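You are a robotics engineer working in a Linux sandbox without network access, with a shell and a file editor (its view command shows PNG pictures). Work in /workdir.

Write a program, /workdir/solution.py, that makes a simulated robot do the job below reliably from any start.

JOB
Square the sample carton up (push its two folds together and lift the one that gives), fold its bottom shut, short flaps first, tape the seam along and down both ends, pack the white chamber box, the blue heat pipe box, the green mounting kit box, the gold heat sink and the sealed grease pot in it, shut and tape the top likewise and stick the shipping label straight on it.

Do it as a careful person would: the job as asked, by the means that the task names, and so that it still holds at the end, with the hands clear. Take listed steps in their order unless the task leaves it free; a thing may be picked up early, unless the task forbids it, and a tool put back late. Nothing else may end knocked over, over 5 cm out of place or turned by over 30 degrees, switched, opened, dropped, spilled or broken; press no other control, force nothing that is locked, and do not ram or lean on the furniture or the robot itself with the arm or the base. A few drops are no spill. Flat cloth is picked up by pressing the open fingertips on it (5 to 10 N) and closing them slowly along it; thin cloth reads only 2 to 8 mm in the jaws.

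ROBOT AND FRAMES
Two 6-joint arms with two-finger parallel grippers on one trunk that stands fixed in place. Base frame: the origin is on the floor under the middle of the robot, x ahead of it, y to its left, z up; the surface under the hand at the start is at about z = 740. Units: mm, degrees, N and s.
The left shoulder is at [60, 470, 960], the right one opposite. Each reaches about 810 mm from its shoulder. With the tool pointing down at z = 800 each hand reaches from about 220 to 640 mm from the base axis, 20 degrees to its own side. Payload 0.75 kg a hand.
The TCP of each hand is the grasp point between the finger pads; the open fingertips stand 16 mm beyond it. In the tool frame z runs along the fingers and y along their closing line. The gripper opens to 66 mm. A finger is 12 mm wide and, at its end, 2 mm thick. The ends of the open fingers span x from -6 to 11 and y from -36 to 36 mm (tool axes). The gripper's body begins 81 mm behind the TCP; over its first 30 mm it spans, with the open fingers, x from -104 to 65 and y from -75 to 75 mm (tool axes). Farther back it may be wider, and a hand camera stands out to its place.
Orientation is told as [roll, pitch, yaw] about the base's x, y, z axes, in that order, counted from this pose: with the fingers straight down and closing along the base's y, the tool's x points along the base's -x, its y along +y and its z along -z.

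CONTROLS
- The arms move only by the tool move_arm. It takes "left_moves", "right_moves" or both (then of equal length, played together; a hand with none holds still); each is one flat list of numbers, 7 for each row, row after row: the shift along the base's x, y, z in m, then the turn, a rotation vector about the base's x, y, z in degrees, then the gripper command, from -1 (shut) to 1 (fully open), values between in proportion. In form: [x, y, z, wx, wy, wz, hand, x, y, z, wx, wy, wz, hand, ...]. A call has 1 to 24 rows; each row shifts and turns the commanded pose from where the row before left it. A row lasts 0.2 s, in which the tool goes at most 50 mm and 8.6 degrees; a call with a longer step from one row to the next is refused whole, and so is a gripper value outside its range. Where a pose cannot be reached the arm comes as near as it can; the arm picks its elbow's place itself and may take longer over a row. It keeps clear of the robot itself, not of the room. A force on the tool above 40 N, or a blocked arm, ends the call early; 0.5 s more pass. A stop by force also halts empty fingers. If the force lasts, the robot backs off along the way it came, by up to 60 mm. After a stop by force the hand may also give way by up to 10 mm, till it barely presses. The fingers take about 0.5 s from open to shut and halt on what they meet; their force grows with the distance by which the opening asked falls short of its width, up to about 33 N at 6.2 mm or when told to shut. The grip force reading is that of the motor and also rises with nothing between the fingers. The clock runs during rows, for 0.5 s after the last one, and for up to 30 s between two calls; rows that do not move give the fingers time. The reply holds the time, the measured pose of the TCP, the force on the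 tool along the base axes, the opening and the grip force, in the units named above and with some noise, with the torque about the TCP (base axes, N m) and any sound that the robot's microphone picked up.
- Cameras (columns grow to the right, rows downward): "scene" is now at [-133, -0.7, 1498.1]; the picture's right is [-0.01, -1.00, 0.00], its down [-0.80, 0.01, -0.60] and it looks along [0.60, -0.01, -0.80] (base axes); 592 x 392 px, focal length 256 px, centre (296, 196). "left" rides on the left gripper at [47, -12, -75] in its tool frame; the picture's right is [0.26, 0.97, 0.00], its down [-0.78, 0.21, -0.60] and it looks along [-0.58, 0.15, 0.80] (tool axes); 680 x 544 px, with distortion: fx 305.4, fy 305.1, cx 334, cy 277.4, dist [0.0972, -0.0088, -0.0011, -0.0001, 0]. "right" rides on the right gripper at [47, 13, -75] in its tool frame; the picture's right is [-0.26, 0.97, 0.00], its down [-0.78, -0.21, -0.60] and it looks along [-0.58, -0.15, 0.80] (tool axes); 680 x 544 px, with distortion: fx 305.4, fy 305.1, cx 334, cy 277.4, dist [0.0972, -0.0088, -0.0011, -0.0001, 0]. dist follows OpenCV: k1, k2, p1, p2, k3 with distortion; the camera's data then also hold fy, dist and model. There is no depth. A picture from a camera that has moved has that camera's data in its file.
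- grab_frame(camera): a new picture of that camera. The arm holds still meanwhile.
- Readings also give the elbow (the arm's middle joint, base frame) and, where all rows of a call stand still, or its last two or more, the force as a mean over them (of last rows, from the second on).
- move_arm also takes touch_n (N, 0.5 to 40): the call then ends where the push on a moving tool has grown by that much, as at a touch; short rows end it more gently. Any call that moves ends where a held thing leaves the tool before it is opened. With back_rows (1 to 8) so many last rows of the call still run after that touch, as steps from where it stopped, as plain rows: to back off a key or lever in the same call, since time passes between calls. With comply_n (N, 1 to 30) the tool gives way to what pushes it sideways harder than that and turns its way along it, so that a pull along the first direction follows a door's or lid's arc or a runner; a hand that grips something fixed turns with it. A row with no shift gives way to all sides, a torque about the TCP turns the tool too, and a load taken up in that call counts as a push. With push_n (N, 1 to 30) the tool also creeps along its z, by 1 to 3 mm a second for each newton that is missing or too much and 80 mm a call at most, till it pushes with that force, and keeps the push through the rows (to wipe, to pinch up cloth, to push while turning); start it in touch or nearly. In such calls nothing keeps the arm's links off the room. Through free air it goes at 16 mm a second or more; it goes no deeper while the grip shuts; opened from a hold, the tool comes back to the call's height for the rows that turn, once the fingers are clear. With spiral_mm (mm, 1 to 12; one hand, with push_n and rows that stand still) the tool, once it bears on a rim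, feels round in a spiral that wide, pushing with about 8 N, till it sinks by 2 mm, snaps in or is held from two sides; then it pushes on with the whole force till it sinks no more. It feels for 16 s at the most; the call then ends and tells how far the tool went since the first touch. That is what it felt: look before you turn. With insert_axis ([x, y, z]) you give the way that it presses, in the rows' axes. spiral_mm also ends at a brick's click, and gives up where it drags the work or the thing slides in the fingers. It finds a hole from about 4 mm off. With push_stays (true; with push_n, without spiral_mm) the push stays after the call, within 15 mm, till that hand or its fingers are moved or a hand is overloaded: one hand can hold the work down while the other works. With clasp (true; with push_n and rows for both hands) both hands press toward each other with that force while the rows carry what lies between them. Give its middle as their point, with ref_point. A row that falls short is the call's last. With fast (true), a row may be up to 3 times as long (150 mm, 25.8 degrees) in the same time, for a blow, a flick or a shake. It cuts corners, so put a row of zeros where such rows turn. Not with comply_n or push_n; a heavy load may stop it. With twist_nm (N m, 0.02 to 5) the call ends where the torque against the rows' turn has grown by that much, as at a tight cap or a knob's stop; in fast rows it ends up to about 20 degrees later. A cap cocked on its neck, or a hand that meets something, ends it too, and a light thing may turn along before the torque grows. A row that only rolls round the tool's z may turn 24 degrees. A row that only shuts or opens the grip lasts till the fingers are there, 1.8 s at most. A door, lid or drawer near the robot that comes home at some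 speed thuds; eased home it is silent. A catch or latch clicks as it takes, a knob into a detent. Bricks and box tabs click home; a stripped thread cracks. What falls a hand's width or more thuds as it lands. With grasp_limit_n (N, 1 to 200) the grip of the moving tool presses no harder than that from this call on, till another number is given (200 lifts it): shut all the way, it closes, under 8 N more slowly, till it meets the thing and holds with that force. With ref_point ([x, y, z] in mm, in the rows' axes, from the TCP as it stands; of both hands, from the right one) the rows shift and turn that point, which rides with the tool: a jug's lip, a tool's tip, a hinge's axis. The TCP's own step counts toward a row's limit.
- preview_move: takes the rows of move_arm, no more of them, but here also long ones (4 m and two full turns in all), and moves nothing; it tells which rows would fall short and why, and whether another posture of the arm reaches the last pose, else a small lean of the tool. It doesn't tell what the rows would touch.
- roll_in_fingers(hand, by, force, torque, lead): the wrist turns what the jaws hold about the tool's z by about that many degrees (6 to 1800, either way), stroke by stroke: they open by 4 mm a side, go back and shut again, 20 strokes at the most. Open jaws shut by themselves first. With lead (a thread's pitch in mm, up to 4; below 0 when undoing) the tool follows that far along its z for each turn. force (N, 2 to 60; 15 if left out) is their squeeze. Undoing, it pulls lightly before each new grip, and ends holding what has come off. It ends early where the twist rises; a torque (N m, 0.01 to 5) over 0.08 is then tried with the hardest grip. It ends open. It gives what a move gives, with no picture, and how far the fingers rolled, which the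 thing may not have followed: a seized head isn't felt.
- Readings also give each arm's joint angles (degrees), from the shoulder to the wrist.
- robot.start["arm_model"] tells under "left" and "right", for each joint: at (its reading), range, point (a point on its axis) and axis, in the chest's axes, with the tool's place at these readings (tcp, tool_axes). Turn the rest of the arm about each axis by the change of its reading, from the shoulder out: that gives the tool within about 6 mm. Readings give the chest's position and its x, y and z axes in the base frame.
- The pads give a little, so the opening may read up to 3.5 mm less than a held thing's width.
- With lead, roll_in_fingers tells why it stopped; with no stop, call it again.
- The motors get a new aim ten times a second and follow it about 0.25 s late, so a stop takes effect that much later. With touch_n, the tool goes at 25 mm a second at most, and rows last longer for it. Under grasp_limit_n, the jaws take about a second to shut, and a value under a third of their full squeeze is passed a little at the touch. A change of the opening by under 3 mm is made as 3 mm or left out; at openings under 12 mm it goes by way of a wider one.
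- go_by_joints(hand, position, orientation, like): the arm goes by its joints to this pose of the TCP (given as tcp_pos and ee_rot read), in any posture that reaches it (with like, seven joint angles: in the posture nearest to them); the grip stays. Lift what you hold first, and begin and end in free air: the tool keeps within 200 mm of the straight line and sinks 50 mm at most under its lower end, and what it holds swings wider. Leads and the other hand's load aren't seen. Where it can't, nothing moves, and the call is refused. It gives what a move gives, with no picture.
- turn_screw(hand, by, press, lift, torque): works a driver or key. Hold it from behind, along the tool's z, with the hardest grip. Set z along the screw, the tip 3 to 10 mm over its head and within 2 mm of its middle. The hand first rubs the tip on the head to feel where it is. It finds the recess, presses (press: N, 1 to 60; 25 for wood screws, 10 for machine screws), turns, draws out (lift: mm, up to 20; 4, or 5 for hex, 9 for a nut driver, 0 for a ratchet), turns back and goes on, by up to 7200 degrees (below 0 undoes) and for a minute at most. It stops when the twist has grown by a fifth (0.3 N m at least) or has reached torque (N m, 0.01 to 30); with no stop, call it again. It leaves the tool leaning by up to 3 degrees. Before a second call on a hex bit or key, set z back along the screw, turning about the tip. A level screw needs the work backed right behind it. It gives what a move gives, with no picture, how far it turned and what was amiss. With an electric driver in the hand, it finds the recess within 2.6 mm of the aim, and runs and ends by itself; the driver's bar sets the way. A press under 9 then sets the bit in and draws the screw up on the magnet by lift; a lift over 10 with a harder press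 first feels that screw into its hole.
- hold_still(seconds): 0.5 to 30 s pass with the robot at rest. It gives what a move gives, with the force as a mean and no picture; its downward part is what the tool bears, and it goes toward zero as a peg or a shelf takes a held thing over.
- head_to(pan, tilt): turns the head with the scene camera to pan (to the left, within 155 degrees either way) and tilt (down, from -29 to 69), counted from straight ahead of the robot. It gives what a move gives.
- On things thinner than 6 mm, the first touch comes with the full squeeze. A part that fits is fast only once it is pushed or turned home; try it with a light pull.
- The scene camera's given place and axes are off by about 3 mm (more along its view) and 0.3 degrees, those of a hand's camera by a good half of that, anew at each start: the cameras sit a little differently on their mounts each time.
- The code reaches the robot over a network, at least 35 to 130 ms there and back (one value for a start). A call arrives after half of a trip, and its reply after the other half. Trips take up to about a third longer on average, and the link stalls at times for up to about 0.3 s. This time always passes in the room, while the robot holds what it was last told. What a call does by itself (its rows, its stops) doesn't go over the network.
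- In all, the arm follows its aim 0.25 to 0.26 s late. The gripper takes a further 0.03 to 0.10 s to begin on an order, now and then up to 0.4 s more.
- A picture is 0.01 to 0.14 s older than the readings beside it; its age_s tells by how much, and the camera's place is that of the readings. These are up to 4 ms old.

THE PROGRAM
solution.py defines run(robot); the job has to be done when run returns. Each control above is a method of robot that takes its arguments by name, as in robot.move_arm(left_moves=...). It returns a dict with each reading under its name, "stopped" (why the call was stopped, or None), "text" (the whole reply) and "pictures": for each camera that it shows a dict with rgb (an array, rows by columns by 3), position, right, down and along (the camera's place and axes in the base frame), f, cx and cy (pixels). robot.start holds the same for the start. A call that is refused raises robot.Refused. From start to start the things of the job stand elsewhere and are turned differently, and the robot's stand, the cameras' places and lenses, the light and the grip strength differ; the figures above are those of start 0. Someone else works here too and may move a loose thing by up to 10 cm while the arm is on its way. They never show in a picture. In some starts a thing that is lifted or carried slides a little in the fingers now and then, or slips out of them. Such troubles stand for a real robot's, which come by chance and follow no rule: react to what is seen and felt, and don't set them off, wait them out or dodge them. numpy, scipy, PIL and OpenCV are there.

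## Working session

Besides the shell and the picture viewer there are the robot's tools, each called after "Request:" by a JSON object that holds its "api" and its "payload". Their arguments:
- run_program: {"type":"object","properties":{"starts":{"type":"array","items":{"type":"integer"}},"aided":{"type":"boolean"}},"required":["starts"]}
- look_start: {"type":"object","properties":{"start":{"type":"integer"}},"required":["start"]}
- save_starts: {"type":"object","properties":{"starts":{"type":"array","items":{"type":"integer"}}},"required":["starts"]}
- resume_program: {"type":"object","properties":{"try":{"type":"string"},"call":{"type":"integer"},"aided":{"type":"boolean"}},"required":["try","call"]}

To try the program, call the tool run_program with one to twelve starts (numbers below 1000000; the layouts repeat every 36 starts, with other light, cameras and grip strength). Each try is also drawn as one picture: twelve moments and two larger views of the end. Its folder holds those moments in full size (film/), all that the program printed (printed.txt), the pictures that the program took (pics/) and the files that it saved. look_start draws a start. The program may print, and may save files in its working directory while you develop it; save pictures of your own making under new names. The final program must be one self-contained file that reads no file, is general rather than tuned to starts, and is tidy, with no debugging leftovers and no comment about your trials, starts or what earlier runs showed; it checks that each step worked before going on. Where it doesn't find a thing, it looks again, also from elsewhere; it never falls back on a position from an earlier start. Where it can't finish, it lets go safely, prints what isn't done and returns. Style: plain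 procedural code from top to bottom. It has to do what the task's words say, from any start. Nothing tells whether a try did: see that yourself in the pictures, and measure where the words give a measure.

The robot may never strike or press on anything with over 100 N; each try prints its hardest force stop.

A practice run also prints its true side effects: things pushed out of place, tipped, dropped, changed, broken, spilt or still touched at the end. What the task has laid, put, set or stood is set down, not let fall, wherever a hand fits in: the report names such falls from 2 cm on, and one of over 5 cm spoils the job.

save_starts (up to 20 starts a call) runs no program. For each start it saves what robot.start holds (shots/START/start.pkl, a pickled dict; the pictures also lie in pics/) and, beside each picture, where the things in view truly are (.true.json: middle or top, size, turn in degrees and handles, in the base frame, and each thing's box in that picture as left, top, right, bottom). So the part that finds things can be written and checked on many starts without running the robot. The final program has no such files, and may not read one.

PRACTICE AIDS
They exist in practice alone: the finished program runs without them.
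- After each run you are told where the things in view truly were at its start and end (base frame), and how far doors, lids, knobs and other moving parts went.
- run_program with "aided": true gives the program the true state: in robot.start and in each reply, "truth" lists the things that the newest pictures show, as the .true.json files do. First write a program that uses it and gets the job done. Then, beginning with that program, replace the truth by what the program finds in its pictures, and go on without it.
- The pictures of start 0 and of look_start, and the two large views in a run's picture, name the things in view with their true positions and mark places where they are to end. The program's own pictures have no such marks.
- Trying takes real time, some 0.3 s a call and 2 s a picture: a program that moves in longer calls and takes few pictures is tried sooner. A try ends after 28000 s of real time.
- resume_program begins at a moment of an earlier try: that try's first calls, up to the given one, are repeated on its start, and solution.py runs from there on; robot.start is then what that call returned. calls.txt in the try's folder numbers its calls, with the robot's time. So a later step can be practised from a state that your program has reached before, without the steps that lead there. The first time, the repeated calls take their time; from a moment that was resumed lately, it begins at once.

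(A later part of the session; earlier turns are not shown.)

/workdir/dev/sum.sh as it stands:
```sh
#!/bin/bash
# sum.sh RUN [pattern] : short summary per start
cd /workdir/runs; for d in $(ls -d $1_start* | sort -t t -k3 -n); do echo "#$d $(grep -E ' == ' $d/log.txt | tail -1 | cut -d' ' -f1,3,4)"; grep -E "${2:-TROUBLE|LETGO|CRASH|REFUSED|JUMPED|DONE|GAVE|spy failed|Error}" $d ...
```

```bash
cd /workdir; N=22 W=190 dev/sum.sh 039 'TROUBLE|LETGO|CRASH|REFUSED|JUMPED|DONE|GAVE|spy failed|Error| tape |centre|STOP'
```

```text
#039_start1 507 stick_label 956
89 JUMPED sealed grease pot [481 207 757] [428 198 757] move_good<set_aside<clear_table
92 TROUBLE the grip missed the pot thing @ move_good<set_aside<clear_table
223 TROUBLE the tape gun is not well in the fingers @ measure_gun<take_gun<tape_seam<tape_bottom
250 centre 1 off 17 0.98 side 6 true 2 moved 2 cock 0
269 centre -5 off 23 0.96 side 5 true 1 moved 2 cock 0
272 centre -4 off 14 0.9 side -6 true -11 moved 2 cock 0
317 tape [41 40 40 40 41 40 40 40 39 38 39 43 40 37 30 28 27 24] []
443 centre 1 off 18 0.97 side 4 true 5 moved 1 cock 0
463 centre -5 off 31 0.95 side 13 true 11 moved 1 cock 0
466 centre -4 off 16 0.74 side -4 true -4 moved 1 cock 0
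507 tape [41 40 40 40 40 40 40 40 39 39 38 41 36 32 28 19 19 17] []
540 DONE 1046 cpu 90
#039_start8 513 stick_label 958
135 STOP row 4 (left hand): force 40  crack_open<square_up<_run_code
137 STOP row 4 (left hand): force 42  crack_open<square_up<_run_code
138 STOP row 4 (left hand): force 40  crack_open<square_up<_run_code
138 TROUBLE row 4 (left hand): force 40 N @ play<track<go<crack_open<square_up
139 STOP row 1 (left hand): force 40  jaws<let_go<_run_code
155 STOP row 6 (left hand): force 40  crack_open<square_up<_run_code
156 STOP row 3 (left hand): force 40  crack_open<square_up<_run_code
156 TROUBLE row 3 (left hand): force 40 N @ play<track<go<crack_open<square_up
242 centre 1 off 9 0.98 side -5 true -1 moved -2 cock 0
263 centre -5 off 21 0.91 side 11 true 13 moved -2 cock 5
266 centre -4 off 9 0.85 side 0 true 2 moved -2 cock 0
313 tape [40 40 40 40 41 40 40 40 41 41 41 47 26 27 28 36 34 32] []
435 centre 1 off 8 0.98 side -4 true 1 moved -1 cock 0
438 STOP row 2 (right hand): force 40 roll<roll_until<up_far_end
462 centre -5 off 24 0.98 side 10 true 10 moved -1 cock 6
465 centre -4 off -2 0.5 side 8 true -8 moved -1 cock 3
513 tape [38 39 39 39 38 36 37 39 38 39 39 44 24 22 24 27 26 23] []
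545 DONE 1051 cpu 83
#039_start11 501 stick_label 947
156 centre 1 off 4 0.94 side -8 true -3 moved -3 cock 0
179 centre -5 off 11 0.91 side 8 true 13 moved -3 cock 0
182 centre -4 off 5 0.67 side -1 true -0 moved -3 cock 0
226 tape [45 44 44 45 44 44 43 42 43 42 41 48 22 25 27 37 35 33] []
351 centre 1 off 4 0.96 side -8 true -4 moved -3 cock 0
373 centre -5 off 21 0.94 side 17 true 17 moved -3 cock 2
376 centre -4 off 9 0.78 side -7 true -14 moved -3 cock 2
419 tape [0 0 -1 0 4 44 44 44 44 44 44 47 25 29 30 27 30 29] [the top]
419 TROUBLE tape is lacking on the top @ tape_seam<tape_top
438 centre 1 off -1 0.95 side -19 true -17 moved -4 cock 0
457 centre -5 off 7 0.94 side 6 true 10 moved -4 cock 1
460 centre -4 off 1 0.65 side -4 true -1 moved -4 cock 0
501 tape [43 44 45 45 45 45 44 44 44 44 44 47 25 29 30 34 31 28] []
534 DONE 1038 cpu 91
#039_start13 491 stick_label 913
154 centre 1 off -6 0.98 side -10 true -7 moved -4 cock 0
175 centre -5 off 14 0.78 side 18 true 19 moved -4 cock 3
178 centre -4 off -10 0.53 side 21 true 1 moved -4 cock 0
181 centre -5 off -2 0.93 side -25 true -28 moved -4 cock 0
184 centre -4 off -5 0.56 side -8 true -8 moved -4 cock 0
229 tape [43 43 43 43 43 43 43 42 42 42 41 43 32 33 33 41 39 37] []
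366 centre 1 off 10 0.97 side -2 true -0 moved -4 cock 0
384 centre -5 off 13 0.96 side 5 true 9 moved -4 cock 0
388 centre -5 off 22 0.93 side 2 true 7 moved -4 cock 1
392 centre -5 off 29 0.89 side 0 true 6 moved -4 cock 1
396 centre -5 off 34 0.92 side -3 true 4 moved -4 cock 1
398 TROUBLE the roller did not get onto the seam @ onto_top<lay_tape<tape_seam<tape_top
427 centre 1 off 0 0.97 side -8 true -13 moved -5 cock 0
447 centre -5 off 22 0.96 side 23 true 23 moved -5 cock 2
450 centre -4 off -4 0.63 side 6 true 6 moved -5 cock 0
491 tape [43 42 42 42 42 42 42 42 42 42 42 45 31 32 34 35 33 28] []
523 DONE 1000 cpu 74
#039_start18 479 stick_label 892
221 centre 1 off 4 0.92 side -6 true 0 moved 1 cock 0
242 centre -5 off 12 0.98 side 8 true 9 moved 1 cock 0
245 centre -4 off 6 0.91 side -7 true -6 moved 1 cock 0
291 tape [35 34 34 35 34 35 36 34 36 36 37 43 35 34 35 21 20 20] []
418 centre 1 off 9 0.96 side -4 true -3 moved 3 cock 0
437 centre -5 off 16 0.97 side 8 true 7 moved 3 cock 0
440 centre -4 off 9 0.6 side -3 true -6 moved 3 cock 0
479 tape [37 36 36 37 35 35 37 37 39 38 38 42 28 28 29 13 11 11] []
511 DONE 982 cpu 85
#039_start19 524 stick_label 977
170 centre 1 off 3 0.98 side -10 true -5 moved -1 cock 0
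193 centre -5 off 22 0.97 side 21 true 19 moved -1 cock 5
196 centre -4 off 2 0.69 side 1 true 2 moved -0 cock 0
244 tape [41 40 40 41 41 41 41 40 40 39 40 45 26 27 29 38 35 33] []
372 centre 1 off 3 0.98 side -8 true -4 moved 0 cock 0
396 centre -5 off 25 0.98 side 23 true 21 moved 0 cock 5
399 centre -4 off 4 0.63 side -3 true -7 moved 0 cock 1
422 TROUBLE the roller did not find the end of the carton @ roll_until<along_top<lay_tape<tape_seam<tape_top
452 centre 1 off 6 0.96 side -2 true -0 moved -1 cock 0
476 centre -5 off 25 0.97 side 19 true 17 moved -1 cock 5
479 centre -4 off 7 0.88 side -3 true -4 moved -1 cock 1
524 tape [39 39 38 39 39 40 41 41 41 41 41 46 26 26 31 30 29 26] []
557 DONE 1067 cpu 78
#039_start23 56 clear_table 84
59 JUMPED white chamber box [308 220 754] [250 281 754] move_good<set_aside<clear_table
62 TROUBLE the grip missed the white thing @ move_good<set_aside<clear_table
93 STOP row 1 (left hand): the held thing left the tool; the commanded p travel_alone<travel<move_good
93 TROUBLE row 1 (left hand): the held thing left the tool; the commanded pose is now the measured one @ play<travel_alone<travel<move_good<set_aside<clear_table
126 STOP row 7 (left hand): the held thing left the tool; the commanded p travel_alone<travel<move_good
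126 TROUBLE row 7 (left hand): the held thing left the tool; the commanded pose is now the measured one @ play<travel_alone<travel<move_good<set_aside<clear_table
137 TROUBLE the gold is not where it was @ close_look<move_good<set_aside<clear_table
141 GAVE UP
#039_start25 154 tape_bottom 294
169 centre 1 off -22 0.73 side -15 true -10 moved -3 cock 0
191 centre -5 off 12 0.85 side 32 true 36 moved -3 cock 0
195 centre -5 off 22 0.98 side 1 true 7 moved -3 cock 0
198 centre -4 off -4 0.63 side -17 true -8 moved -3 cock 0
201 centre -5 off 11 0.92 side 8 true 12 moved -3 cock 0
204 centre -4 off 1 0.5 side 14 true -19 moved -3 cock 3
207 centre -5 off 15 0.96 side -3 true 3 moved -3 cock 0
210 centre -4 off -4 0.5 side 18 true -26 moved -3 cock 3
211 TROUBLE the roller did not get onto the seam @ onto_top<lay_tape<tape_seam<tape_bottom
240 centre 1 off -30 0.99 side -20 true -15 moved -6 cock 0
240 TROUBLE the right hand cannot reach [ 631. -136. 1022.] @ solve<track<roll<up_far_end<lay_tape<tape_seam<tape_bottom
266 TROUBLE the right hand cannot reach [ 622. -175. 1050.] @ solve<room<<genexpr><up_far_end<lay_tape<tape_seam<tape_bottom
280 GAVE UP
#039_start28 620 stick_label 1157
122 STOP row 2 (right hand): force 40 touch<crack_open<square_up
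123 STOP row 2 (right hand): force 45 touch<crack_open<square_up
123 TROUBLE row 2 (right hand): force 45 N @ play<track<go<touch<crack_open<square_up
199 centre 1 off 7 0.98 side -8 true -3 moved -4 cock 0
223 centre -5 off 24 0.96 side 19 true 18 moved -4 cock 2
226 centre -4 off 5 0.66 side -5 true -1 moved -4 cock 0
270 tape [38 37 39 38 38 39 40 40 39 39 39 46 30 30 31 3 2 25] [the near end]
270 TROUBLE tape is lacking on the near end @ tape_seam<tape_bottom
288 centre 1 off 9 0.98 side 8 true 10 moved -5 cock 0
310 centre -5 off 18 0.98 side 8 true 15 moved -5 cock 0
313 centre -4 off 7 0.96 side -6 true -1 moved -5 cock 0
318 TROUBLE the right wrist would have to turn over @ track<roll<along_top<lay_tape<tape_seam<tape_bottom
347 centre 1 off 3 0.99 side -14 true -7 moved -6 cock 0
370 centre -5 off 22 0.95 side 16 true 20 moved -6 cock 2
373 centre -4 off 5 0.5 side 15 true -0 moved -6 cock 0
376 centre -5 off 6 0.96 side -23 true -21 moved -6 cock 0
379 centre -4 off 1 0.67 side -9 true -3 moved -6 cock 0
423 tape [39 38 38 38 40 40 39 39 39 39 39 47 29 29 30 31 30 28] []
552 centre 1 off 11 0.98 side -4 true -2 moved -2 cock 0
574 centre -5 off 27 0.98 side 16 true 16 moved -2 cock 3
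577 centre -4 off 13 0.93 side -1 true -1 moved -3 cock 0
620 tape [39 39 39 39 39 40 40 40 40 40 40 45 23 24 27 25 25 24] []
#039_start29 473 stick_label 920
202 centre 1 off 11 0.97 side 1 true 4 moved -5 cock 0
221 centre -5 off 16 0.94 side 6 true 4 moved -4 cock 0
224 centre -4 off 14 0.66 side -5 true -10 moved -4 cock 0
266 tape [40 39 39 39 40 42 40 40 41 41 43 49 38 36 36 17 18 17] []
391 centre 1 off 10 0.97 side 0 true 2 moved -3 cock 0
396 STOP row 2 (right hand): force 40 roll<roll_until<up_far_end
416 centre -5 off 16 0.95 side 5 true 3 moved -3 cock 0
419 centre -4 off 11 0.68 side -17 true -22 moved -3 cock 2
422 centre -5 off 15 0.95 side -1 true -7 moved -3 cock 0
425 centre -4 off 9 0.85 side -3 true -7 moved -3 cock 2
473 tape [39 40 40 40 40 41 41 41 42 42 41 47 33 29 30 10 12 11] []
484 STOP row 7 (right hand): the held thing left the tool; the commanded  stick_label<_run_code<_run_module_as_main
506 TROUBLE the label is not seen on the carton @ stick_label
522 STOP row 5 (right hand): the held thing left the tool; the commanded  stick_label<_run_code<_run_module_as_main
545 DONE 1108 cpu 82
#039_start30 460 stick_label 883
167 centre 1 off 11 0.98 side -12 true -7 moved -2 cock 0
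188 centre -5 off 17 0.98 side 7 true 9 moved -2 cock 0
192 centre -5 off 15 0.96 side -8 true -3 moved -1 cock 0
196 centre -5 off 13 0.98 side -8 true -8 moved -1 cock 0
199 centre -4 off 6 0.93 side -5 true -5 moved -1 cock 0
242 tape [42 41 40 41 41 42 41 41 41 41 42 46 13 11 10 37 36 32] []
294 JUMPED green mounting kit box [481 496 755] [400 478 755] move_good<pack<_run_code
295 JUMPED green mounting kit box [400 478 755] [387 475 755] move_good<pack<_run_code
297 TROUBLE the grip missed the green thing @ move_good<pack
378 centre 1 off 1 0.97 side -17 true -13 moved -3 cock 0
380 STOP row 3 (right hand): force 40 roll<roll_until<up_far_end
384 STOP row 2 (right hand): force 40 roll<roll_until<up_far_end
386 STOP row 2 (right hand): force 40 roll<roll_until<up_far_end
391 STOP row 2 (right hand): force 40 roll<up_far_end<lay_tape
404 centre -5 off 9 0.97 side 3 true 1 moved -3 cock 11
407 centre -4 off 8 0.95 side -4 true -6 moved -3 cock 4
460 tape [39 39 39 39 40 39 40 40 41 41 42 47 11 8 12 29 30 29] []
493 DONE 975 cpu 78
#039_start31 356 tape_top 684
170 centre 1 off 15 0.94 side 6 true 8 moved -1 cock 0
191 centre -5 off 20 0.94 side 6 true 6 moved -1 cock 1
194 centre -4 off 14 0.98 side -6 true -3 moved -1 cock 1
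235 tape [41 40 40 41 41 41 42 41 41 41 41 46 22 20 19 41 39 38] []
371 centre 1 off 14 0.94 side 4 true 7 moved -1 cock 0
392 centre -5 off 19 0.95 side 5 true 6 moved -1 cock 0
395 centre -4 off 11 0.95 side -8 true -6 moved -1 cock 0
435 tape [39 39 39 39 39 40 39 0 0 0 0 42 18 14 20 34 34 31] [the top]
435 TROUBLE tape is lacking on the top @ tape_seam<tape_top
454 centre 1 off 15 0.93 side 5 true 9 moved -1 cock 0
477 centre -5 off 21 0.95 side 5 true 4 moved -1 cock 0
480 centre -4 off 17 0.94 side -7 true -8 moved -1 cock 0
520 tape [39 39 39 39 40 40 39 -1 -1 -1 0 42 17 13 18 35 33 31] [the top]
520 TROUBLE tape is lacking on the top @ tape_seam<tape_top
539 centre 1 off 16 0.92 side 4 true 6 moved -2 cock 0
560 centre -5 off 20 0.94 side 4 true 5 moved -3 cock 1
563 centre -4 off 16 0.95 side -7 true -4 moved -3 cock 1
586 TROUBLE the roller did not find the end of the carton @ roll_until<down_near_end<lay_tape<tape_seam<tape_top
600 GAVE UP
```

```bash
cd /workdir; cat fin/7_tape.py
```

```text
ROLLER, STRIP, GRIP, CORNER = A(141, -52, 0), A(120, -10, 0), A(-49, -17, -6), A(141, -63, -29)
GUN_BALLS = A(*[(x, -17, 0, 15) for x in (-140, -115, -90, -65)], *[(*p, 30) for p in ring(33, 8, 0, 30)[::4]], (100, -30, 0, 30), (128, -42, 0, 29))
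GUN_HELD = A(GRIP[0], GRIP[2], -10, 0)
def carry_gun(x, kg=0.35):
    middle, R = gun_in_tool(x); S['gun held'] = x
    carry('right', middle, kg, np.column_stack([middle + GUN_BALLS[:, :3] @ R.T, GUN_BALLS[:, 3]]))
def holding(p, R, x=None):
    """The pose of the hand that puts the held gun at p, R."""
    middle, axes = gun_in_tool(S['gun held'] if x is None else x); tool = R @ axes.T
    return p - tool @ middle, tool, 0
def gun_way(place):
    """The grip on the lying gun, and the poses that roll it upright on its roller's end and lift it."""
    p, R = solid('gun', *place)[:2]
    def grip(roll): return p + R @ GRIP, R @ Rx(roll) @ gun_in_tool(GUN_HELD)[1].T, 50
    def suits(roll): return all(q is not None and q[3] < 0 for q in (ik('right', backed(grip(roll), by), -1, 3) for by in (0, 70)))
    def rolled(by, up=0): return holding(p + R @ CORNER - R @ Rx(by) @ CORNER + up * A(0, 0.45, 1), Rz(-up / 7) @ R @ Rx(by), GUN_HELD)
    roll = next(filter(suits, range(4, 30, 2)), None)
    need(roll is not None, 'the tape gun cannot be reached')
    return grip(roll), [rolled(by) for by in np.linspace(roll, 57, 8)], [rolled(57, up) for up in (10, 30, 60, 100, 140)]
def take_gun():
    know(['gun']); before = S['places']['gun']; grip, _, _ = gun_way(before)
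    travel(right=(ik('right', backed(grip, 70), -1), 50)); close_look('right', 'gun'); place = S['places']['gun']
    need(np.all(np.abs(wrap(place - before)) < 25), 'the tape gun has been moved')
    grip, rolling, lifting = gun_way(place); settle('right'); go(step=15, wait=1, right=grip); jaws(right=0); forget('gun')
    need(abs(width('right') - 21.8) < 4, 'the grip missed the tape gun')
    S['squeeze'], S['handle'] = np.clip(S['reply']['right_finger_force'], 18, 33), width('right')
    if np.linalg.norm(S['gun home'][:2] - place[:2]) > 45: S['gun home'] = place
    carry_gun(GUN_HELD, 0.1); track(14, right=rolling); carry_gun(GUN_HELD); track(25, right=lifting); measure_gun()
def measure_gun():
    """Sees how the gun hangs in the fingers."""
    x, miss = find_held_gun(look('right'), A(-52, -6, -4, 0), A(8, 4, 10, 0.2))
    need(miss < 0.3 and -21 < x[1] < -1.5 and width('right') > 17, 'the tape gun is not well in the fingers')
    carry_gun(x)
def roller_at(q, held):
    """Where the roller is at these joint angles: along the seam, beside it and over the carton's top."""
    p, R = fk('right', q); middle, axes = gun_in_tool(held)
    return (p + R @ (middle + axes @ ROLLER) - S['carton'][0]) @ S['carton'][1] - TOP * UP
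def sight_roller(cock=0):
    """The gun swings and cocks in the fingers as it works. Notes how it hangs by now, and tells where its roller is."""
    guess = S['gun held'] + A(0, 0, 0, cock); x, miss = find_held_gun(look('right'), guess, A(2, 0.5, 6, 10))
    if miss < 0.3: carry_gun(A(*x[:3], 0))
    return roller_at(joints('right'), x if miss < 0.3 else guess)
def cocked():
    """By how many degrees the gun is wedged askew in the fingers, which that pushes apart."""
    return np.clip(3.8 * (width('right') - S['handle']), 0, 18)
def centre_roller(ahead):
    """The loaded hand is not quite where it is read. Sees from the head how far that puts the tape to the side, and allows for it.

    ahead is by how much the roller will drift back in what follows. Tells how far beside the seam it is now."""
    held = S['gun held'] + A(0, 0, 0, cocked()); p, R = fk('right', joints('right')); middle, axes = gun_in_tool(held)
    off, clear = find_strip(look('scene'), p + R @ (middle + axes @ STRIP), S['carton'][1][:, 1])
    if clear > 0.55: S['stray'] = off + 1.5
    S['aside'] = ahead - S['stray']
    return roller_at(joints('right'), held)[1] + S['stray']
def put_gun():
    grip, rolling, lifting = gun_way(S['gun home'])
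    travel(right=(solve('right', lifting[-1]), 0)); track(25, right=lifting[::-1]); carry_gun(S['gun held'], 0.1); track(14, right=rolling[::-1] + [shifted(grip, 2 * UP, 0)])
    carry('right'); S['gun held'] = None; jaws(right=38); go(step=20, right=backed(grip, 70, 38)); note('gun', S['gun home'])
def gun_at(x, z, rise, wind=0):
    """The hand that puts the roller at x of the carton and z over its top, with the handle raised by rise from the way of the stroke.

    With wind the hand turns on by that angle, so that the gun, which gives in the fingers, presses its roller like a spring."""
    p, R, _ = S['carton']; gun = R @ A((0, 1, 0), (0, 0, -1), (-1, 0, 0)) @ Rz(90 - rise)
    place, tool, jaw = holding(p + R @ A(x, S['aside'], TOP + z) - gun @ ROLLER, gun)
    return place, turn_by(wind * R[:, 1]) @ tool, jaw
def wind_for(rise):
    """The wind that presses the roller on an end of the carton with about 5 N; the weaker the grip, the more it takes."""
    torque = 0.28 * abs(cos(rise + 10)) + 1.06 * sin(rise + 10)
    return 500 * torque / S['squeeze'] - 4
def twist():
    """The torque of the carton on the gun, about the hand's axis; it is negative where the roller is pushed back."""
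    R = goal('right')[1]; weight = np.cross(R @ S['load']['right'][0] / 1000, -3.9 * UP)
    return float(R[:, 2] @ (A(*S['reply']['right_ft_torque']) - weight))
def roll(states): track(11, right=[gun_at(*state) for state in states])
def roll_until(states, found):
    """Goes on state by state till found says so, and tells the roller's x and z."""
    for state in states:
        roll([state] * 2)
        if found(): return state[:2]
    raise Trouble('the roller did not find the end of the carton')
def springs_free(): return twist() > -0.25
def up_far_end():
    """Presses the roller on the far end and rolls the tape up till it springs over the edge. Tells its x and z there."""
    def room(rise): return clearance('right', [solve('right', gun_at(END + 36, z, rise)) for z in (-66, -10)], obstacles('carton', 'table')).min()
    rise = next((rise for rise in (128, 124, 120, 116, 112) if room(rise) > 8), 108); wind = wind_for(rise)
    travel(right=(solve('right', gun_at(END + 40, -20, rise - 6)), 0)); sight_roller(); centre_roller(1)
    roll([(END + 36, z, rise) for z in (-30, -67, -62, -62, -62)]); settle('right')
    x, low = roll_until([(END + 22 - by, -64 + 0.55 * by, rise) for by in range(0, 56, 4)], lambda: twist() < -0.3)
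    roll([(x, low - 0.3 * wind, rise, wind / 2)]); most = wind + 4
    for z in np.interp(range(7), (1, 6), (low - 0.6 * wind, -10)):
        roll([(x, z, rise, wind)] * 2)
        if twist() > -0.66: wind = min(wind + 2, most)
    _, z = roll_until([(x, z, rise, wind) for z in range(-5, 68, 4)], springs_free)
    roll([(x - 6, z + 12, rise - 4, wind)])
    return x, z
def onto_top(x, z):
    """Sets the roller down on the seam, just inside the far edge; if it misses, lifts it and tries again."""
    for z in (z + 22, z + 28, z + 34, z + 34):
        roll([(x - 13, z, 110, cocked())] * 2); centre_roller(-5); wind = cocked()
        landing = ((x - 13, z - 2, 108), (x - 13, z / 2, 105), (x - 14, 0, 102), (x - 18, -5, 98))
        roll([(*state, wind) for state in landing] + [(85, -6, 92, 0.65 * wind)] * 2)
        if twist() < -0.45: roll([(x - 14, 0, 104)]); continue
        sight_roller()
        if abs(centre_roller(-4)) < 13: return
        roll([(85, z, 96, 0.65 * wind)])
    raise Trouble('the roller did not get onto the seam')
def along_top(slack):
    """Rolls the tape along the seam and off its end. The lower the handle, the more the gun gives, so the deeper it is led."""
    def state(x):
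        rise = np.interp(x, (-END, -70, 85), (38, 54, 92))
        return x, np.interp(rise, (38, 45, 60, 80), (-16, -15, -13, -7)), rise, 0.6 * slack
    roll([state(x) for x in np.linspace(75, -20, 10)]); sight_roller(slack); roll([state(x) for x in np.linspace(-30, -END, 10)])
    return roll_until([state(-END - x) for x in range(5, 70, 4)], springs_free)
def down_near_end(x, z, slack):
    """Brings the roller back against the near end, rolls down it, and tips the gun till its blade cuts."""
    def lowest(x, z):
        """The least rise that the robot's platform allows; the lower the handle, the less the gun is pried in the fingers."""
        return next(rise for rise in range(15, 60) if gun_at(x, z, rise)[0][2] > 924)
    def pressed(z, rise): return x, z, rise, 3 - wind_for(rise)
    def meets(): return twist() > 0.33 or (roller_at(S['goal']['right'], S['gun held']) - roller_at(joints('right'), S['gun held']))[0] > 5.5
    S['aside'] = 2 - S['stray'] / 2; roll([(x, z, 28), (x, z + 2, lowest(x, z + 2))]); sight_roller(-3)
    x, z = roll_until([(x + by, z + 2 + 0.6 * by, lowest(x + by, z + 2 + 0.6 * by)) for by in range(6, 60, 4)], meets)
    z -= 0.3 * wind_for(25); roll([pressed(z, lowest(x, z))] * 2); deepest = z - 52
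    for _ in range(5):
        down = np.clip(sight_roller(-wind_for(25))[2] + 50, 0, min(16, z - deepest))
        roll([pressed(z, lowest(x, z)) for z in z - down * A(0, 0.5, 1, 1)]); z -= down
        if down < 6: break
    for rise in range(lowest(x, z) + 6, 76, 6):
        z -= 1.2; roll([pressed(z, rise)] * 2)
        if S['sounds'][-1:] == ['snap']: break
    roll([(*state, -slack) for state in ((x - 8, z - 5, rise), (x - 18, z - 2, 46), (x - 22, z + 10, 44), (x - 26, z + 35, 44), (x - 34, 30, 44))])
def lay_tape():
    """The left hand holds the flaps down, first across the seam and then beside it, while the right draws the gun along."""
    p, R, _ = S['carton']; slack = wind_for(128) - 8; S['stray'], S['aside'] = 8, -8
    def across(z): return at_tip(p + R @ A(-75, 0, TOP + z), leaning(-R[:, 0], 25), 66, 8)
    def beside(z, y=60): return at_tip(p + R @ A(0, y, TOP + z), leaning(R[:, 1], 42), 66, 8)
    reach(left=[across(75)]); go(step=12, wait=1, left=across(-16)); note_carton(S['carton'], (90, 90), (90, 90))
    onto_top(*up_far_end())
    go(step=15, left=across(25)); go(left=beside(25)); go(step=12, wait=1, left=beside(-20, 69))
    down_near_end(*along_top(slack), slack); go(step=15, left=beside(10)); go(left=beside(60)); park('left')
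def tape_shows(cam, spots):
    """By how much the seam is more orange than the card beside it, at these (x, z) of the carton."""
    p, R, _ = S['carton']; points = p + A(*[[(x, y, z) for y in range(-60, 61, 5)] for x, z in spots]) @ R.T
    share = np.median(sample(cam['share'], project(cam, points)), axis=0)
    return float(np.median(share[10:15]) - np.median(np.append(share[:5], share[-5:])))
def tape_gaps(posture):
    """The stretches of the seam on which no tape is seen."""
    see_carton(posture, 90, 90); p, R, _ = S['carton']; scene = look('scene')
    far = view('right', p + R @ A(250, -110, 150), p + R @ A(END, 0, 20)) or view('right', p + R @ A(200, -150, 190), p + R @ A(END, 0, 20))
    spots = [('the top', scene, [(x + d, TOP + 2) for d in (-4, 0, 4)]) for x in range(-110, 111, 20)]
    for name, cams, x in (('the far end', far, END + 2), ('the near end', [scene], -END - 2)):
        spots += [(name, cam, [(x, TOP - z + d) for d in (-3, 0, 3)]) for z in (15, 31, 50) for cam in cams]
    return sorted({name for name, cam, where in spots if tape_shows(cam, where) < 0.07})
def tape_seam(posture):
    see_carton(posture, (52, 90), 90); take_gun(); lay_tape(); put_gun(); gaps = tape_gaps(posture)
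    need(not gaps, 'tape is lacking on ' + ' and '.join(gaps)); need(S['sounds'][-1:] == ['snap'], 'the tape was not cut')
def tape_bottom(): tape_seam(standing)
def tape_top(): tape_seam(upright)
```

```bash
cd /workdir; sed -n '/clear_table/,$p' runs/039_start23/log.txt | cut -c1-170 | head -70; cat fin/6_goods.py
```

```text
56 == clear_table 84 cpu 19
59 see white 1 [312 218 164] 0.98 err [4 -2 0]
59 JUMPED white chamber box [308 220 754] [250 281 754] move_good<set_aside<clear_table
62 TROUBLE the grip missed the white thing @ move_good<set_aside<clear_table
67 see green 1 [501 118 90] 0.88 err [4 -3 -1]
67 see pot 1 [348 342 76] 0.86 err [3 -5 -1]
67 see blue 1 [409 193 91] 0.81 err [5 -3 1]
70 seek white 2 [255 278 163] 1.26 err [5 -3 -1]
72 see blue 1 [408 194 90] 0.65 err [4 -2 0]
78 see green 1 [501 118 90] 0.89 err [4 -3 -1]
78 see pot 1 [348 342 74] 0.89 err [3 -5 -3]
84 land 12 [3] [19]
86 put blue left 0 [335 445 753] err [-6 1 0] 1 0
88 see green 1 [501 119 90] 0.91 err [4 -2 -1]
93 STOP stopped in row 1 (left hand): the held thing left the tool; the commanded p travel_alone<travel<move_good
93 TROUBLE stopped in row 1 (left hand): the held thing left the tool; the commanded pose is now the measured one @ play<travel_alone<travel<move_good<set_aside<clear_tab
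99 see pot 1 [348 343 76] 0.9 err [3 -4 -1]
99 see blue 1 [333 442 1] 0.86 err [4 -4 0]
102 seek green 2 [503 118 90] 1.5 err [4 -2 0]
104 see green 1 [502 117 90] 0.9 err [3 -3 0]
110 see pot 1 [348 343 76] 0.88 err [3 -4 -1]
110 see blue 1 [333 442 1] 0.85 err [4 -4 0]
116 land 12 [1.75] [14]
118 put green left 0 [460 370 755] err [-7 3 0] 0 0
121 see gold 1 [589 58 7] 0.86 err [3 -2 0]
126 STOP stopped in row 7 (left hand): the held thing left the tool; the commanded p travel_alone<travel<move_good
126 TROUBLE stopped in row 7 (left hand): the held thing left the tool; the commanded pose is now the measured one @ play<travel_alone<travel<move_good<set_aside<clear_ta
132 see green 1 [455 368 -1] 0.67 err [2 -5 -1]
132 see pot 1 [348 343 76] 0.93 err [3 -4 -1]
132 see blue 1 [333 442 1] 0.86 err [4 -4 0]
135 seek gold 2 [596 102 20] 1.08 err [4 -1 -1]
137 see gold 1 [593 100 20] 0.32 err [1 -3 -1]
137 TROUBLE the gold is not where it was @ close_look<move_good<set_aside<clear_table
141 GAVE UP
SLOTS = {'white': (-38, -26, 0, 90), 'gold': (38, -40, 0, 90), 'green': (38, 40, 0, -90), 'pot': (-38, 55, 0, -90), 'blue': (0, -12, 30, 0)}
FLOOR = TABLE + 2 * CARD
def turned(box, by): return box[0], box[1] @ Rz(by), box[2]
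def hold_on(box, lean, jaw):
    """The hand that grips a box across its width and leans along its length."""
    middle, R, half = box
    return at_tip(middle + (half[2] - 17 + 0.1 * abs(lean)) * UP - 6 * sin(lean) * R[:, 0], R @ Ry(lean) @ DOWN, jaw)
def pick_way(box, lean, jaw=66):
    grip = hold_on(box, lean, jaw)
    return [shifted(backed(grip, 25), 55 * UP), shifted(backed(grip, 8), 18 * UP), grip]
def put_way(box, lean, carton=None):
    """The poses that set a held box down there, on the table or in the carton."""
    grip = hold_on(box, lean, 0); above = [60 * UP]
    if carton:
        e = carton[1][:, 0]; inward = -0.5 * e * (e @ (box[0] - carton[0])); over = FLOOR + 2 * HALF[0] + FLAP + 15 - box[0][2] + box[2][2]
        above = [inward + over * UP, inward + 52 * UP, 40 * UP]
    return [shifted(grip, by) for by in above + [15 * UP, 0]]
def ease_of(h, poses, boxes):
    """How freely the hand follows the poses, or None if it cannot."""
    Q = [ik(h, pose, margin=4) for pose in poses]
    knuckles = np.array([p + corners(A(20, jaw / 2 + 24, 0), (0, 0, -30)) @ R.T for p, R, jaw in poses])
    if any(q is None for q in Q) or box_gap(knuckles, ROOM['robot']).min() < 9: return None
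    Q = np.array(Q); room = min(Q[:, 2].min() - 24, Q[:, 4].min() - 12)
    if room < 0 or np.abs(np.diff(Q, axis=0)).max() > 50: return None
    return min(room, 15) + 2 * min(clearance(h, Q, boxes, 66, False).min(), 12)
def finger_spots(box): return box[0] + np.outer((-1, 1), box[1][:, 1]) * min(36, box[2][1] + 14)
def neighbours(name): return [box for thing in SIZES if thing != name and thing in S['places'] for box in S['things'][thing]] + ROOM['robot']
def best_move(name, box, targets, boxes, carton=None, hands=HANDS):
    """The freest way to bring a thing to one of the targets (cost, box): score, hand, grip's turn, lean, target."""
    skews = (0,) if carton or name == 'white' else (0, -10, 10)
    grips = [(turn, 0) for turn in range(0, 360, 20)] if name == 'pot' else [(turn + skew, abs(skew)) for turn in (0, 180) for skew in skews]
    grips = [(turn, cost + 3 * max(0, 12 - box_gap(finger_spots(turned(box, turn)), neighbours(name)).min())) for turn, cost in grips]
    least = min(cost for _, cost in grips); best = (-99,)
    targets = [(cost + spin * (0 if carton is None else max(0, abs(SLOTS[name][1]) - 28) * 0.8), turned(target, 180 * spin)) for cost, target in targets for spin in (0, 1)]
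    for h in hands:
        for lean in range(-55, 56, 5):
            picks = [(ease_of(h, pick_way(turned(box, turn), lean), boxes), turn, cost) for turn, cost in grips]
            here, turn = max([(ease - cost + least, turn) for ease, turn, cost in picks if ease is not None], default=(-99, 0))
            for cost, target in targets if here > -60 else ():
                there = ease_of(h, put_way(target, lean, carton), boxes)
                if there is None: continue
                score = min(here, there) + 0.2 * (here + there) - 0.15 * abs(lean) - cost
                if score > best[0]: best = score, h, turn, lean, target
    return best
def move_into(name, box, carton, hands=HANDS):
    """The best move that packs a thing from there."""
    x, y, z, turn = SLOTS[name]; half = SIZES[name] / 2
    slot = carton[0] * A(1, 1, 0) + carton[1] @ A(x, y, FLOOR + z + half[2]), carton[1] @ Rz(turn), half
    return best_move(name, box, [(0, slot)], obstacles('carton', *SIZES) + shape(carton, (-72, -72), (-12, -12)), carton, hands)
def footprint(box):
    middle, R, half = box
    return middle + A(*[(x, y, 0) for x in np.linspace(-1, 1, 7) for y in (-1, 0, 1)]) * half @ R.T
def free_spots(name, region, keep_out):
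    """Boxes for a thing within the region that lie well on the table, outside keep_out, with room for fingers all round."""
    others = neighbours(name); fingers = np.vstack([finger_spots(box) for box in others]); spots = []
    for x, y, _ in level_grid(0, region, 25).reshape(-1, 3):
        for yaw in range(0, 180, 180 if name == 'pot' else 30):
            spot = solid(name, x, y, yaw); foot = footprint(spot)
            if foot[:, 0].min() < S['near edge'] + 15 or foot[:, 1].max() > S['left edge'] - 15 or box_gap(foot, keep_out).min() < 8: continue
            room = min(box_gap(foot, others).min() - 8, box_gap(finger_spots(spot), others).min() - 4, box_gap(fingers, [spot]).min() - 4)
            if room > 8: spots.append((spot, room))
    return spots
def pick_ease(h, box, boxes, leans=range(-55, 56, 5)): return max(ease_of(h, pick_way(turned(box, turn), lean), boxes) or 0 for turn in (0, 180) for lean in leans)
def drawing_way(name):
    """The hand and its poses that slide a thing, under a fingertip, towards where the nearer arm works best."""
    middle, R, half = box = S['things'][name][0]; h = min(HANDS, key=lambda h: np.linalg.norm(middle - shoulder(h)))
    inward = unit(A(340, -400 * SIDE[h], middle[2]) - middle); others = obstacles('table', name); now = box_gap(footprint(box), others).min()
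    shifts = sorted((far * Rz(turn) @ inward for far in (40, 60, 80, 100) for turn in range(-70, 71, 10)), key=lambda by: -by @ inward)
    shifts = [by for by in shifts if box_gap(footprint(box) + np.outer((0.3, 0.65, 1), by)[:, None], others).min() > min(15, now - 1)]
    for along, spin, by in product((0, 0.7, -0.7), (0, 50, -50, 95, -95, 140, -140), shifts[:1] + shifts[2::4]):
        spot = middle + along * (half[0] - half[1]) * R[:, 0] + half[2] * UP
        poses = [pressing(h, spot + share * by + z * UP, z == 0, spin) for share, z in ((0, 60), (0, 12), (0, 0), (1, 0), (1, 12), (1, 60))]
        if (ease_of(h, poses, others) or 0) > 16: return h, poses
    raise Trouble(f'no hand can move the {name} thing')
def draw_nearer(name):
    h, poses = drawing_way(name)
    park(other(h)); reach(**{h: poses}); track(15, **{h: dense(poses)}); forget(name)
def move_aside(name, keep_out):
    """The best move to where a thing can wait and be packed from; failing that, to where the left hand can take it over."""
    box = S['things'][name][0]; boxes = obstacles(*SIZES); solids = grown(obstacles('table', *SIZES), 14); move = (-99,)
    for h, region, corner in (('left', (260, 660, 170, 620), A(340, 470, TABLE)), ('right', (290, 640, -380, -100), A(500, -220, TABLE))):
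        if move[0] > 15 or best_move(name, box, [(0, box)], boxes, hands=[h])[0] < -20: continue
        spots = [(0.01 * np.linalg.norm(spot[0] - box[0]) + 0.04 * np.linalg.norm(spot[0] - corner) - 0.15 * min(room, 25), spot) for spot, room in free_spots(name, region, solids + keep_out)]
        spots.sort(key=lambda pair: pair[0]); waiting = []
        for cost, spot in spots[:60:3] + spots[60::9]:
            if len(waiting) < 10 and move_into(name, spot, upright(*S['pack at']), [h])[0] > 12: waiting.append((cost - spots[0][0], spot))
        move = max(move, best_move(name, box, waiting, boxes, hands=[h]), key=lambda move: move[0])
    if move[0] < 0:
        spots = [spot for spot, _ in free_spots(name, (290, 560, -300, 260), solids) if np.linalg.norm(spot[0] - box[0]) > 40 and pick_ease('left', spot, boxes, (-25, 0, 25)) > 28]
        spots = sorted(spots, key=lambda spot: np.linalg.norm(spot[0] - shoulder('right')))[:40:2]
        move = max(move, best_move(name, box, [(8, spot) for spot in spots], boxes), key=lambda move: move[0])
    return move
def set_aside(name, keep_out):
    move = move_aside(name, keep_out)
    if move[0] < -10: return draw_nearer(name)
    move_good(name, *move[1:]); note(name, (*move[4][0][:2], yaw_of(move[4][1])))
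def set_down(h, way, jaw):
    """Lowers the held thing along the way till it stands, lets go and comes back up."""
    track(30, **{h: dense(way[:-1]) + way[-2:-1]}); settle(h); track(10, **{h: [shifted(way[-1], 7 * UP)] * 2}); land(15, h)
    carry(h); S['way back'] = None; jaws(**{h: jaw}); track(30, **{h: dense([shifted(pose, 0, jaw) for pose in [goal(h), *way[-2::-1]]])})
def move_good(name, h, turn, lean, target, carton=None):
    """Picks a thing up, after a last look from just above it, and sets it down at the target."""
    size = SIZES[name]; planned = turned(S['things'][name][0], turn); skew = 0 if name == 'pot' else wrap(turn, 180); jaw = min(66, size[1] + 22 + abs(skew))
    park(other(h)); travel(**{h: (ik(h, pick_way(planned, lean)[0]), 66)}); close_look(h, name)
    box = S['things'][name][0]; change = 0 if name == 'pot' else wrap(yaw_of(box[1]) + turn - yaw_of(planned[1]), 180)
    need(np.linalg.norm(box[0] - planned[0]) < 25 and abs(change) < 20, f'the {name} thing has been moved')
    box = box[0], planned[1] @ Rz(change), box[2]; _, close, grip = pick_way(box, lean, jaw); forget(name)
    settle(h); track(25, **{h: [close] * 2}); settle(h); need(send({h: [(solve(h, grip), jaw)] * 2}, 7) is None, 'the fingers met something'); jaws(**{h: 0})
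    need(abs(width(h) - size[1] + 0.5) < 4, f'the grip missed the {name} thing')
    middle, along = grip[1].T @ (box[0] - grip[0]), grip[1].T @ box[1][:, 0]; ends = np.linspace(-1, 1, int(size[0] / size[1]) + 2) * (size[0] - 0.6 * size[1]) / 2
    carry(h, middle, 0.1, A(*[(*middle + x * along, size[1] / 2) for x in ends])); S['way back'] = h, put_way(box, lean)
    amiss = target[1][:, 0] * (box[1][:, 0] @ lag(h)); way = [shifted(pose, amiss) for pose in put_way(target, lean, carton)]
    track(25, **{h: [shifted(grip, z * UP, 0) for z in (30, 65)]}); travel(**{h: (ik(h, way[0]), 0)})
    need(width(h) > size[1] - 6, f'the {name} thing slipped out')
    need(carton or not strayed(look('scene')), 'something on the table has been moved')
    set_down(h, way, min(66, size[1] + 12))
def strayed(scene):
    """Forgets the goods whose places the picture shows to be empty, and tells whether there were any. Each is doubted only once."""
    gone = []
    for name in [name for name in SIZES if name in S['places'] and name not in S['doubted']]:
        box = S['things'][name][0]; top = footprint(box) + box[2][2] * UP; pixels = project(scene, top); hide = screens(name)
        if pixels.min() < 8 or np.any(pixels > A(*scene['rgb'].shape[1::-1]) - 8): continue
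        if first_hit(grown(hide + scene['blind'], 8), scene['p'], top - scene['p']).min() < 1: continue
        if locate([scene], name, hide, S['places'][name], 12)[1] < {'white': 0.45, 'pot': 0.42, 'gold': 0.15}.get(name, 0.33): gone.append(name)
    for name in gone: forget(name); S['doubted'].add(name)
    return bool(gone)
def know(names):
    """Seeks those of the things whose places are not known."""
    if all(name in S['places'] for name in names): return
    scene = overview(); strayed(scene); seek([name for name in names if name not in S['places']], [scene])
def work_space():
    """Boxes round all that the carton and the hands sweep over the table before the packing."""
    x, y, _ = S['flat at']
    return [block((100, -330, 0), (x + 170, 195, 999)), block((x - 160, y, 0), (x + 160, y + 235, 999)), block((x - 75, y, 0), (x + 30, y + 345, 999))]
def clear_table():
    """Sets aside every good that is in the carton's way, and those that will be awkward to reach once it stands."""
    for _ in range(12):
        know(SIZES); keep_out = work_space() + [(p, Rz(yaw_of(R)), A(212, 144, 99)) for p, R, _ in drag_way()[1:]]
        names = [name for name in SIZES if box_gap(footprint(S['things'][name][0]), keep_out).min() < 0]
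        names = names or [name for name in SIZES if move_into(name, S['things'][name][0], upright(*S['pack at']))[0] < 0 and move_aside(name, keep_out)[0] > 0]
        if names: set_aside(max(names, key=lambda name: S['places'][name][1]), keep_out)
        elif not strayed(overview()): return
    raise Trouble('the table could not be cleared')
def pack():
    """Lays four goods side by side in the carton and the long blue box across them."""
    for name in SLOTS:
        for _ in range(4):
            if name in S['packed']: break
            know([thing for thing in SLOTS if thing not in S['packed']]); move = move_into(name, S['things'][name][0], S['carton'])
            if move[0] < -5: set_aside(name, []); continue
            move_good(name, *move[1:], S['carton']); S['packed'].append(name)
        need(name in S['packed'], f'the {name} thing could not be brought to the carton')
```

```bash
cd /workdir; sed -n '/== stick_label/,$p' runs/039_start29/log.txt | cut -c1-200; cat fin/8_label.py; cat dev/fv.py; cat dev/gl.py
```

```text
473 == stick_label 920 cpu 78
475 carton [349 10 -19 92] [89 90] 1 err [2 3 1] -0 [90 89 90 90]
479 see label 1 [683 -354 -73] 0.74 err [3 -1 0]
479 label plan [335 -28 845] 71 [33 40 93 -76 51 -5] [29 38 92 83 86 134]
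484 STOP stopped in row 7 (right hand): the held thing left the tool; the commanded  stick_label<_run_code<_run_module_as_main
506 see stuck label 2 [331 -48 71] 0.47 err [-332 316 -28]
506 TROUBLE the label is not seen on the carton @ stick_label
509 TEXT left hand out of reach, approached as far as the arm can: row 4 (row 4: the arm is stretched; short by 7.0 mm and 0.0 degrees) draw_back<let_go<_run_code
513 carton [349 11 -19 92] [89 90] 1 err [2 3 1] -0 [90 89 90 90]
517 see label 1 [666 -365 -81] 0.56 err [3 -1 0]
517 label plan [336 -28 845] 71 [34 42 89 -69 59 -5] [29 39 91 83 87 134]
522 STOP stopped in row 5 (right hand): the held thing left the tool; the commanded  stick_label<_run_code<_run_module_as_main
544 see stuck label 2 [349 -54 70] 0.54 err [-303 314 -24]
545 DONE 1108 cpu 82
def label_hand(label, turn, side, pitch, shift, jaw):
    """The hand whose fingers, one above the other, pinch the label's near end."""
    p, R = label; axes = R @ Rx(-pitch) @ Rz(turn)
    return at_tip(p + R @ (A(np.clip(0.6 * turn, -25, 25), -45, 0) + shift), frame(axes[:, 1], x=side * axes[:, 0]), jaw)
def peel_way(label, turn, side, pitch):
    """The poses that pinch the label and draw it off its feeder."""
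    back = Rz(turn) @ A(0, -1, 0)
    way = [label_hand(label, turn, side, pitch, shift, 26) for shift in (45 * back + 10 * UP, 30 * back, 0)]
    return way + [label_hand(label, turn, side, pitch, A(0, -y, z), 0) for y, z in ((8, 1), (25, 4), (50, 12), (70, 35), (80, 90))]
def lay_way(target, turn, side, pitch):
    """The poses that set the label's drooping end down, swing its held end down after it, and slip out from under it."""
    back = Rz(turn) @ A(0, -1, 0); slope = 15 + 0.9 * pitch
    def swung(slope, up=0): return label_hand(target, turn, side, pitch, A(0, 100 * (1 - cos(slope)), 100 * sin(slope) + up), 0)
    way = [swung(slope, 50), swung(slope, 15)] + [swung(angle) for angle in np.linspace(slope - 2, 7.5, 4)]
    return way + [label_hand(target, turn, side, pitch, by * back + (z + 0.01 * by * (pitch - 10)) * UP, 12) for by, z in ((0, 13), (15, 12), (35, 12), (60, 18), (70, 70))]
def label_plan():
    """The pinch that leaves the arm most room: the label's target, both ways, and the joint angles at which they begin."""
    x, y, yaw = S['places']['label']; label = A(x, y, TABLE + 75), Rz(yaw); p, R, _ = S['carton']; best = (-20,)
    def freest(ways, cost):
        options = [(-99,)]
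        for pitch, way in ways.items():
            Q, room = plan('right', way)
            if Q is None: continue
            gap = min(clearance('right', Q, obstacles('label'), 26, False).min(), clearance('right', Q, obstacles('label', 'carton'), 26).min())
            options.append((min(room + 4, gap - 3, 12) - cost * pitch - 3 * (Q[0, 4] < 0), way, Q[0]))
        return max(options, key=lambda option: option[0])
    for turn in (-60, -50, -40, -30, -20, -10, 10, 20, 30, 40, 50):
        target = p + R @ A(0, -41, TOP), R @ Rz(-90 * np.sign(turn))
        for side in (1, -1):
            peel = freest({pitch: peel_way(label, turn, side, pitch) for pitch in (14, 20, 26, 32, 40, 48)}, 0.1)
            lay = freest({pitch: lay_way(target, turn, side, pitch) for pitch in (10, 20, 30, 38)}, 0.2)
            score = peel[0] + lay[0] - 0.03 * abs(turn + 40)
            if score > best[0]: best = score, target, peel[1], lay[1], peel[2], lay[2]
    need(len(best) > 1, 'the label cannot be reached')
    return best[1:]
def label_shows():
    """How well the left hand's camera sees a label lying on the carton's right long flap."""
    p, R, _ = S['carton']; middle = p + R @ A(0, -41, TOP + 2); cams = [overview()] + view('left', middle + A(0, 70, 250), middle)
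    return locate(cams, 'stuck label', [], middle, 45, middle[2])[1]
def stick_label():
    see_carton(upright, 90, 90); know(['label']); x, y, _ = S['places']['label']
    if view('right', (x - 110, y - 30, TABLE + 290), (x, y, TABLE + 75)): close_look('right', 'label')
    target, take, lay, over_feeder, over_carton = label_plan(); a = S['carton'][1][:, 1]
    def thumb(y, z, x=0): return at_tip(target[0] + target[1] @ A(x, y, z) - 0.2 * min(z, 0) * a, leaning(a, 30), 0, 8)
    def dab(y, x=0): return [thumb(y, z, x) for z in (14, -11, -11, 14)]
    travel(right=(over_feeder, 26)); settle('right'); track(15, right=take[1:2] * 2); settle('right'); track(10, right=take[2:3] * 2)
    jaws(right=0); track(12, right=take[3:]); carry('right', balls=A((0, 0, 45, 35), (0, 0, 85, 50)))
    travel(right=(over_carton, 0)); carry('right'); settle('right'); track(15, right=lay[1:2] * 2); settle('right'); track(8, right=lay[2:6] + lay[5:6])
    reach(left=[thumb(42, 50)]); track(12, left=dab(42) + dab(20) + dab(0)[:3])
    track(8, right=lay[6:7] * 2 + lay[7:9]); track(20, right=lay[9:])
    spots = [(-20, 0), (-36, 0)] + [(y, x) for y in (-49, 49) for x in (-24, 0, 24)]
    track(12, left=[thumb(0, 14)] + [pose for spot in spots for pose in dab(*spot)] + [thumb(49, 60, 24)])
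    need(label_shows() > 0.5, 'the label is not seen on the carton')
"""offline helpers for the final code"""
import json,glob,re,sys,pickle,time,os
for f in sorted(glob.glob('/workdir/fin/[1-9]_*.py')): exec(compile(open(f).read(),f,'exec'))
np.set_printoptions(suppress=True,linewidth=200,precision=1); cv2.setNumThreads(1)
def load(f):
    j=json.load(open(f[:-4]+'.json')); j['rgb']=cv2.imread(f)[:,:,::-1]; return camera_of(j)
def truth(st):
    return {t['name']:t for c in ('scene','left','right') for t in json.load(open(f'/workdir/shots/{st%36}/pics/000_{c}.true.json'))['things']}
def sheet(name,ims,cols):
    ims=[np.clip(i,0,255).astype(np.uint8) for i in ims]; h=max(i.shape[0] for i in ims); w=max(i.shape[1] for i in ims)
    ims=[cv2.copyMakeBorder(i,0,h-i.shape[0],0,w-i.shape[1],0) for i in ims]
    while len(ims)%cols: ims.append(ims[0]*0)
    cv2.imwrite(f'/workdir/v/{name}.png',np.vstack([np.hstack(ims[i:i+cols]) for i in range(0,len(ims),cols)]))
def calls(run): return pickle.load(open(f'/workdir/runs/{run}/calls.pkl','rb'))
def jo(r,h): return np.array(r[h+'_joint angles'],float)[[0,1,3,4,5,6]]*A(SIDE[h],1,1,SIDE[h],1,SIDE[h])
def run_cams(run):
    fs=[f for f in sorted(glob.glob(f'/workdir/runs/{run}/pics/*.png')) if not f.split('/')[-1].startswith('000')]
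    C=calls(run); out=[]; last=None; n=sum(c[0]=='grab_frame' for c in C); fs=fs[len(fs)-n:]
    for i,(name,kw,r,st,*_) in enumerate(C):
        if name!='grab_frame': last=r; continue
        f=fs[len(out)]; h=kw['camera']; raw=load(f); raw.update(name=h,file=f,truth={t['name']:t for t in r.get('truth',[])},reply=last,state=st); p,R=raw['p'],raw['R']; raw['told']=p,R
        if h!='scene' and last is not None:
            raw['q']=jo(last,h); t,T=fk(h,raw['q']); raw['mount']=(T.T@(p-t),T.T@R); t,T=fk(h,raw['q']+st['offset'][h]); p,R=t+T@raw['mount'][0],T@raw['mount'][1]
        fix=st['fix'][h]; out.append(dict(raw,p=p+R@fix[:3],R=R@turn_by(fix[3:])))
    return out
def draw(cam,boards,sc=1,reach=3,im=None):
    im=cv2.resize(cam['rgb'][:,:,::-1],None,fx=sc,fy=sc) if im is None else im
    m,uv,n=outline(cam,boards,edge_marks(boards,8))
    if len(m):
        ok,s=card_edges(cam,uv,n,reach)
        for u,o in zip(uv,ok): cv2.circle(im,tuple(np.round((u+0.5)*sc-0.5).astype(int)),1,(0,255,0) if o else (0,0,255),-1)
    return im
def cam_at(run,call):
    C=calls(run); idx=[j for j,c in enumerate(C) if c[0]=='grab_frame']; fs=[g for g in sorted(glob.glob(f'/workdir/runs/{run}/pics/*.png')) if not g.split('/')[-1].startswith('000')]; fs=fs[len(fs)-len(idx):]
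    i=call-1; f=fs[idx.index(i)]; name,kw,r,st,*_=C[i]; h=kw['camera']; raw=load(f); last=[c[2] for c in C[:i] if c[0]!='grab_frame'][-1]
    raw.update(name=h,file=f,truth={t['name']:t for t in r.get('truth',[])},reply=last,state=st); p,R=raw['p'],raw['R']; raw['told']=p,R
    if h!='scene':
        raw['q']=jo(last,h); t,T=fk(h,raw['q']); raw['mount']=(T.T@(p-t),T.T@R); t,T=fk(h,raw['q']+st['offset'][h]); p,R=t+T@raw['mount'][0],T@raw['mount'][1]
    fix=st['fix'][h]; return dict(raw,p=p+R@fix[:3],R=R@turn_by(fix[3:]))
"""gl.py run first last [call0]: roller in the carton's frame, commanded / believed / true; twist about the tool's z"""
exec(open('/workdir/dev/fv.py').read())
C=calls(sys.argv[1]); o=int(sys.argv[4]) if len(sys.argv)>4 else 0
def I(v): return str(np.round(v).astype(int).tolist()).replace(',','')
for i in range(int(sys.argv[2])-o,min(len(C),int(sys.argv[3])-o)+1):
    name,kw,r,st,who=C[i-1]
    if name!='move_arm' or 'right_moves' not in kw or st['gun held'] is None: continue
    T={t['name']:t for t in r.get('truth',[])}; g=T.get('red tape gun'); c=T.get('sample carton'); cp,cR,_=st['carton']; m,G=gun_in_tool(st['gun held'])
    def roller(q): p,R=fk('right',q); return cR.T@(p+R@(m+G@ROLLER)-cp)-A(0,0,TOP),np.degrees(np.arctan2(*(cR.T@R@G@A(-1,0,0))[[2,0]]*A(1,-1)))
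    q=jo(r,'right')+st['offset']['right']; a,ra=roller(st['goal']['right']); b,rb=roller(q); s=''
    if g:
        u=cR.T@(A(*g['handles'][0])-g['centre']); rise=np.degrees(np.arctan2(u[2],-u[0]))+10.8; Gt=A((0,1,0),(0,0,-1),(-1,0,0))@Rz(90-rise)
        cc=min((A(*c['centre'])+k*86*cR[:,1] for k in (-1,1)),key=lambda v:np.linalg.norm(v-cp)) if c else cp; s=f"true {I(cR.T@(A(*g['centre'])-cc)+Gt@ROLLER-A(0,1.5*u[1],TOP))} {rise:.0f} piv {-np.degrees(u[1]/94):.0f} y{wrap(g['yaw']-yaw_of(cR),180):.0f} t{g['tilt']} c{I((cR.T@(cc-cp))[:2])}"
    if np.abs(b[1])>60: continue
    tw=fk('right',jo(r,'right'))[1][:,2]@r['right_ft_torque']
    print(i+o,'cmd',I(a),f'{ra:.0f}','bel',I(b),f'{rb:.0f}',s,f'T {tw:.2f}',r['right_width'],' '.join(l[6:] for l in r['text'].splitlines() if l.startswith('heard')))
```

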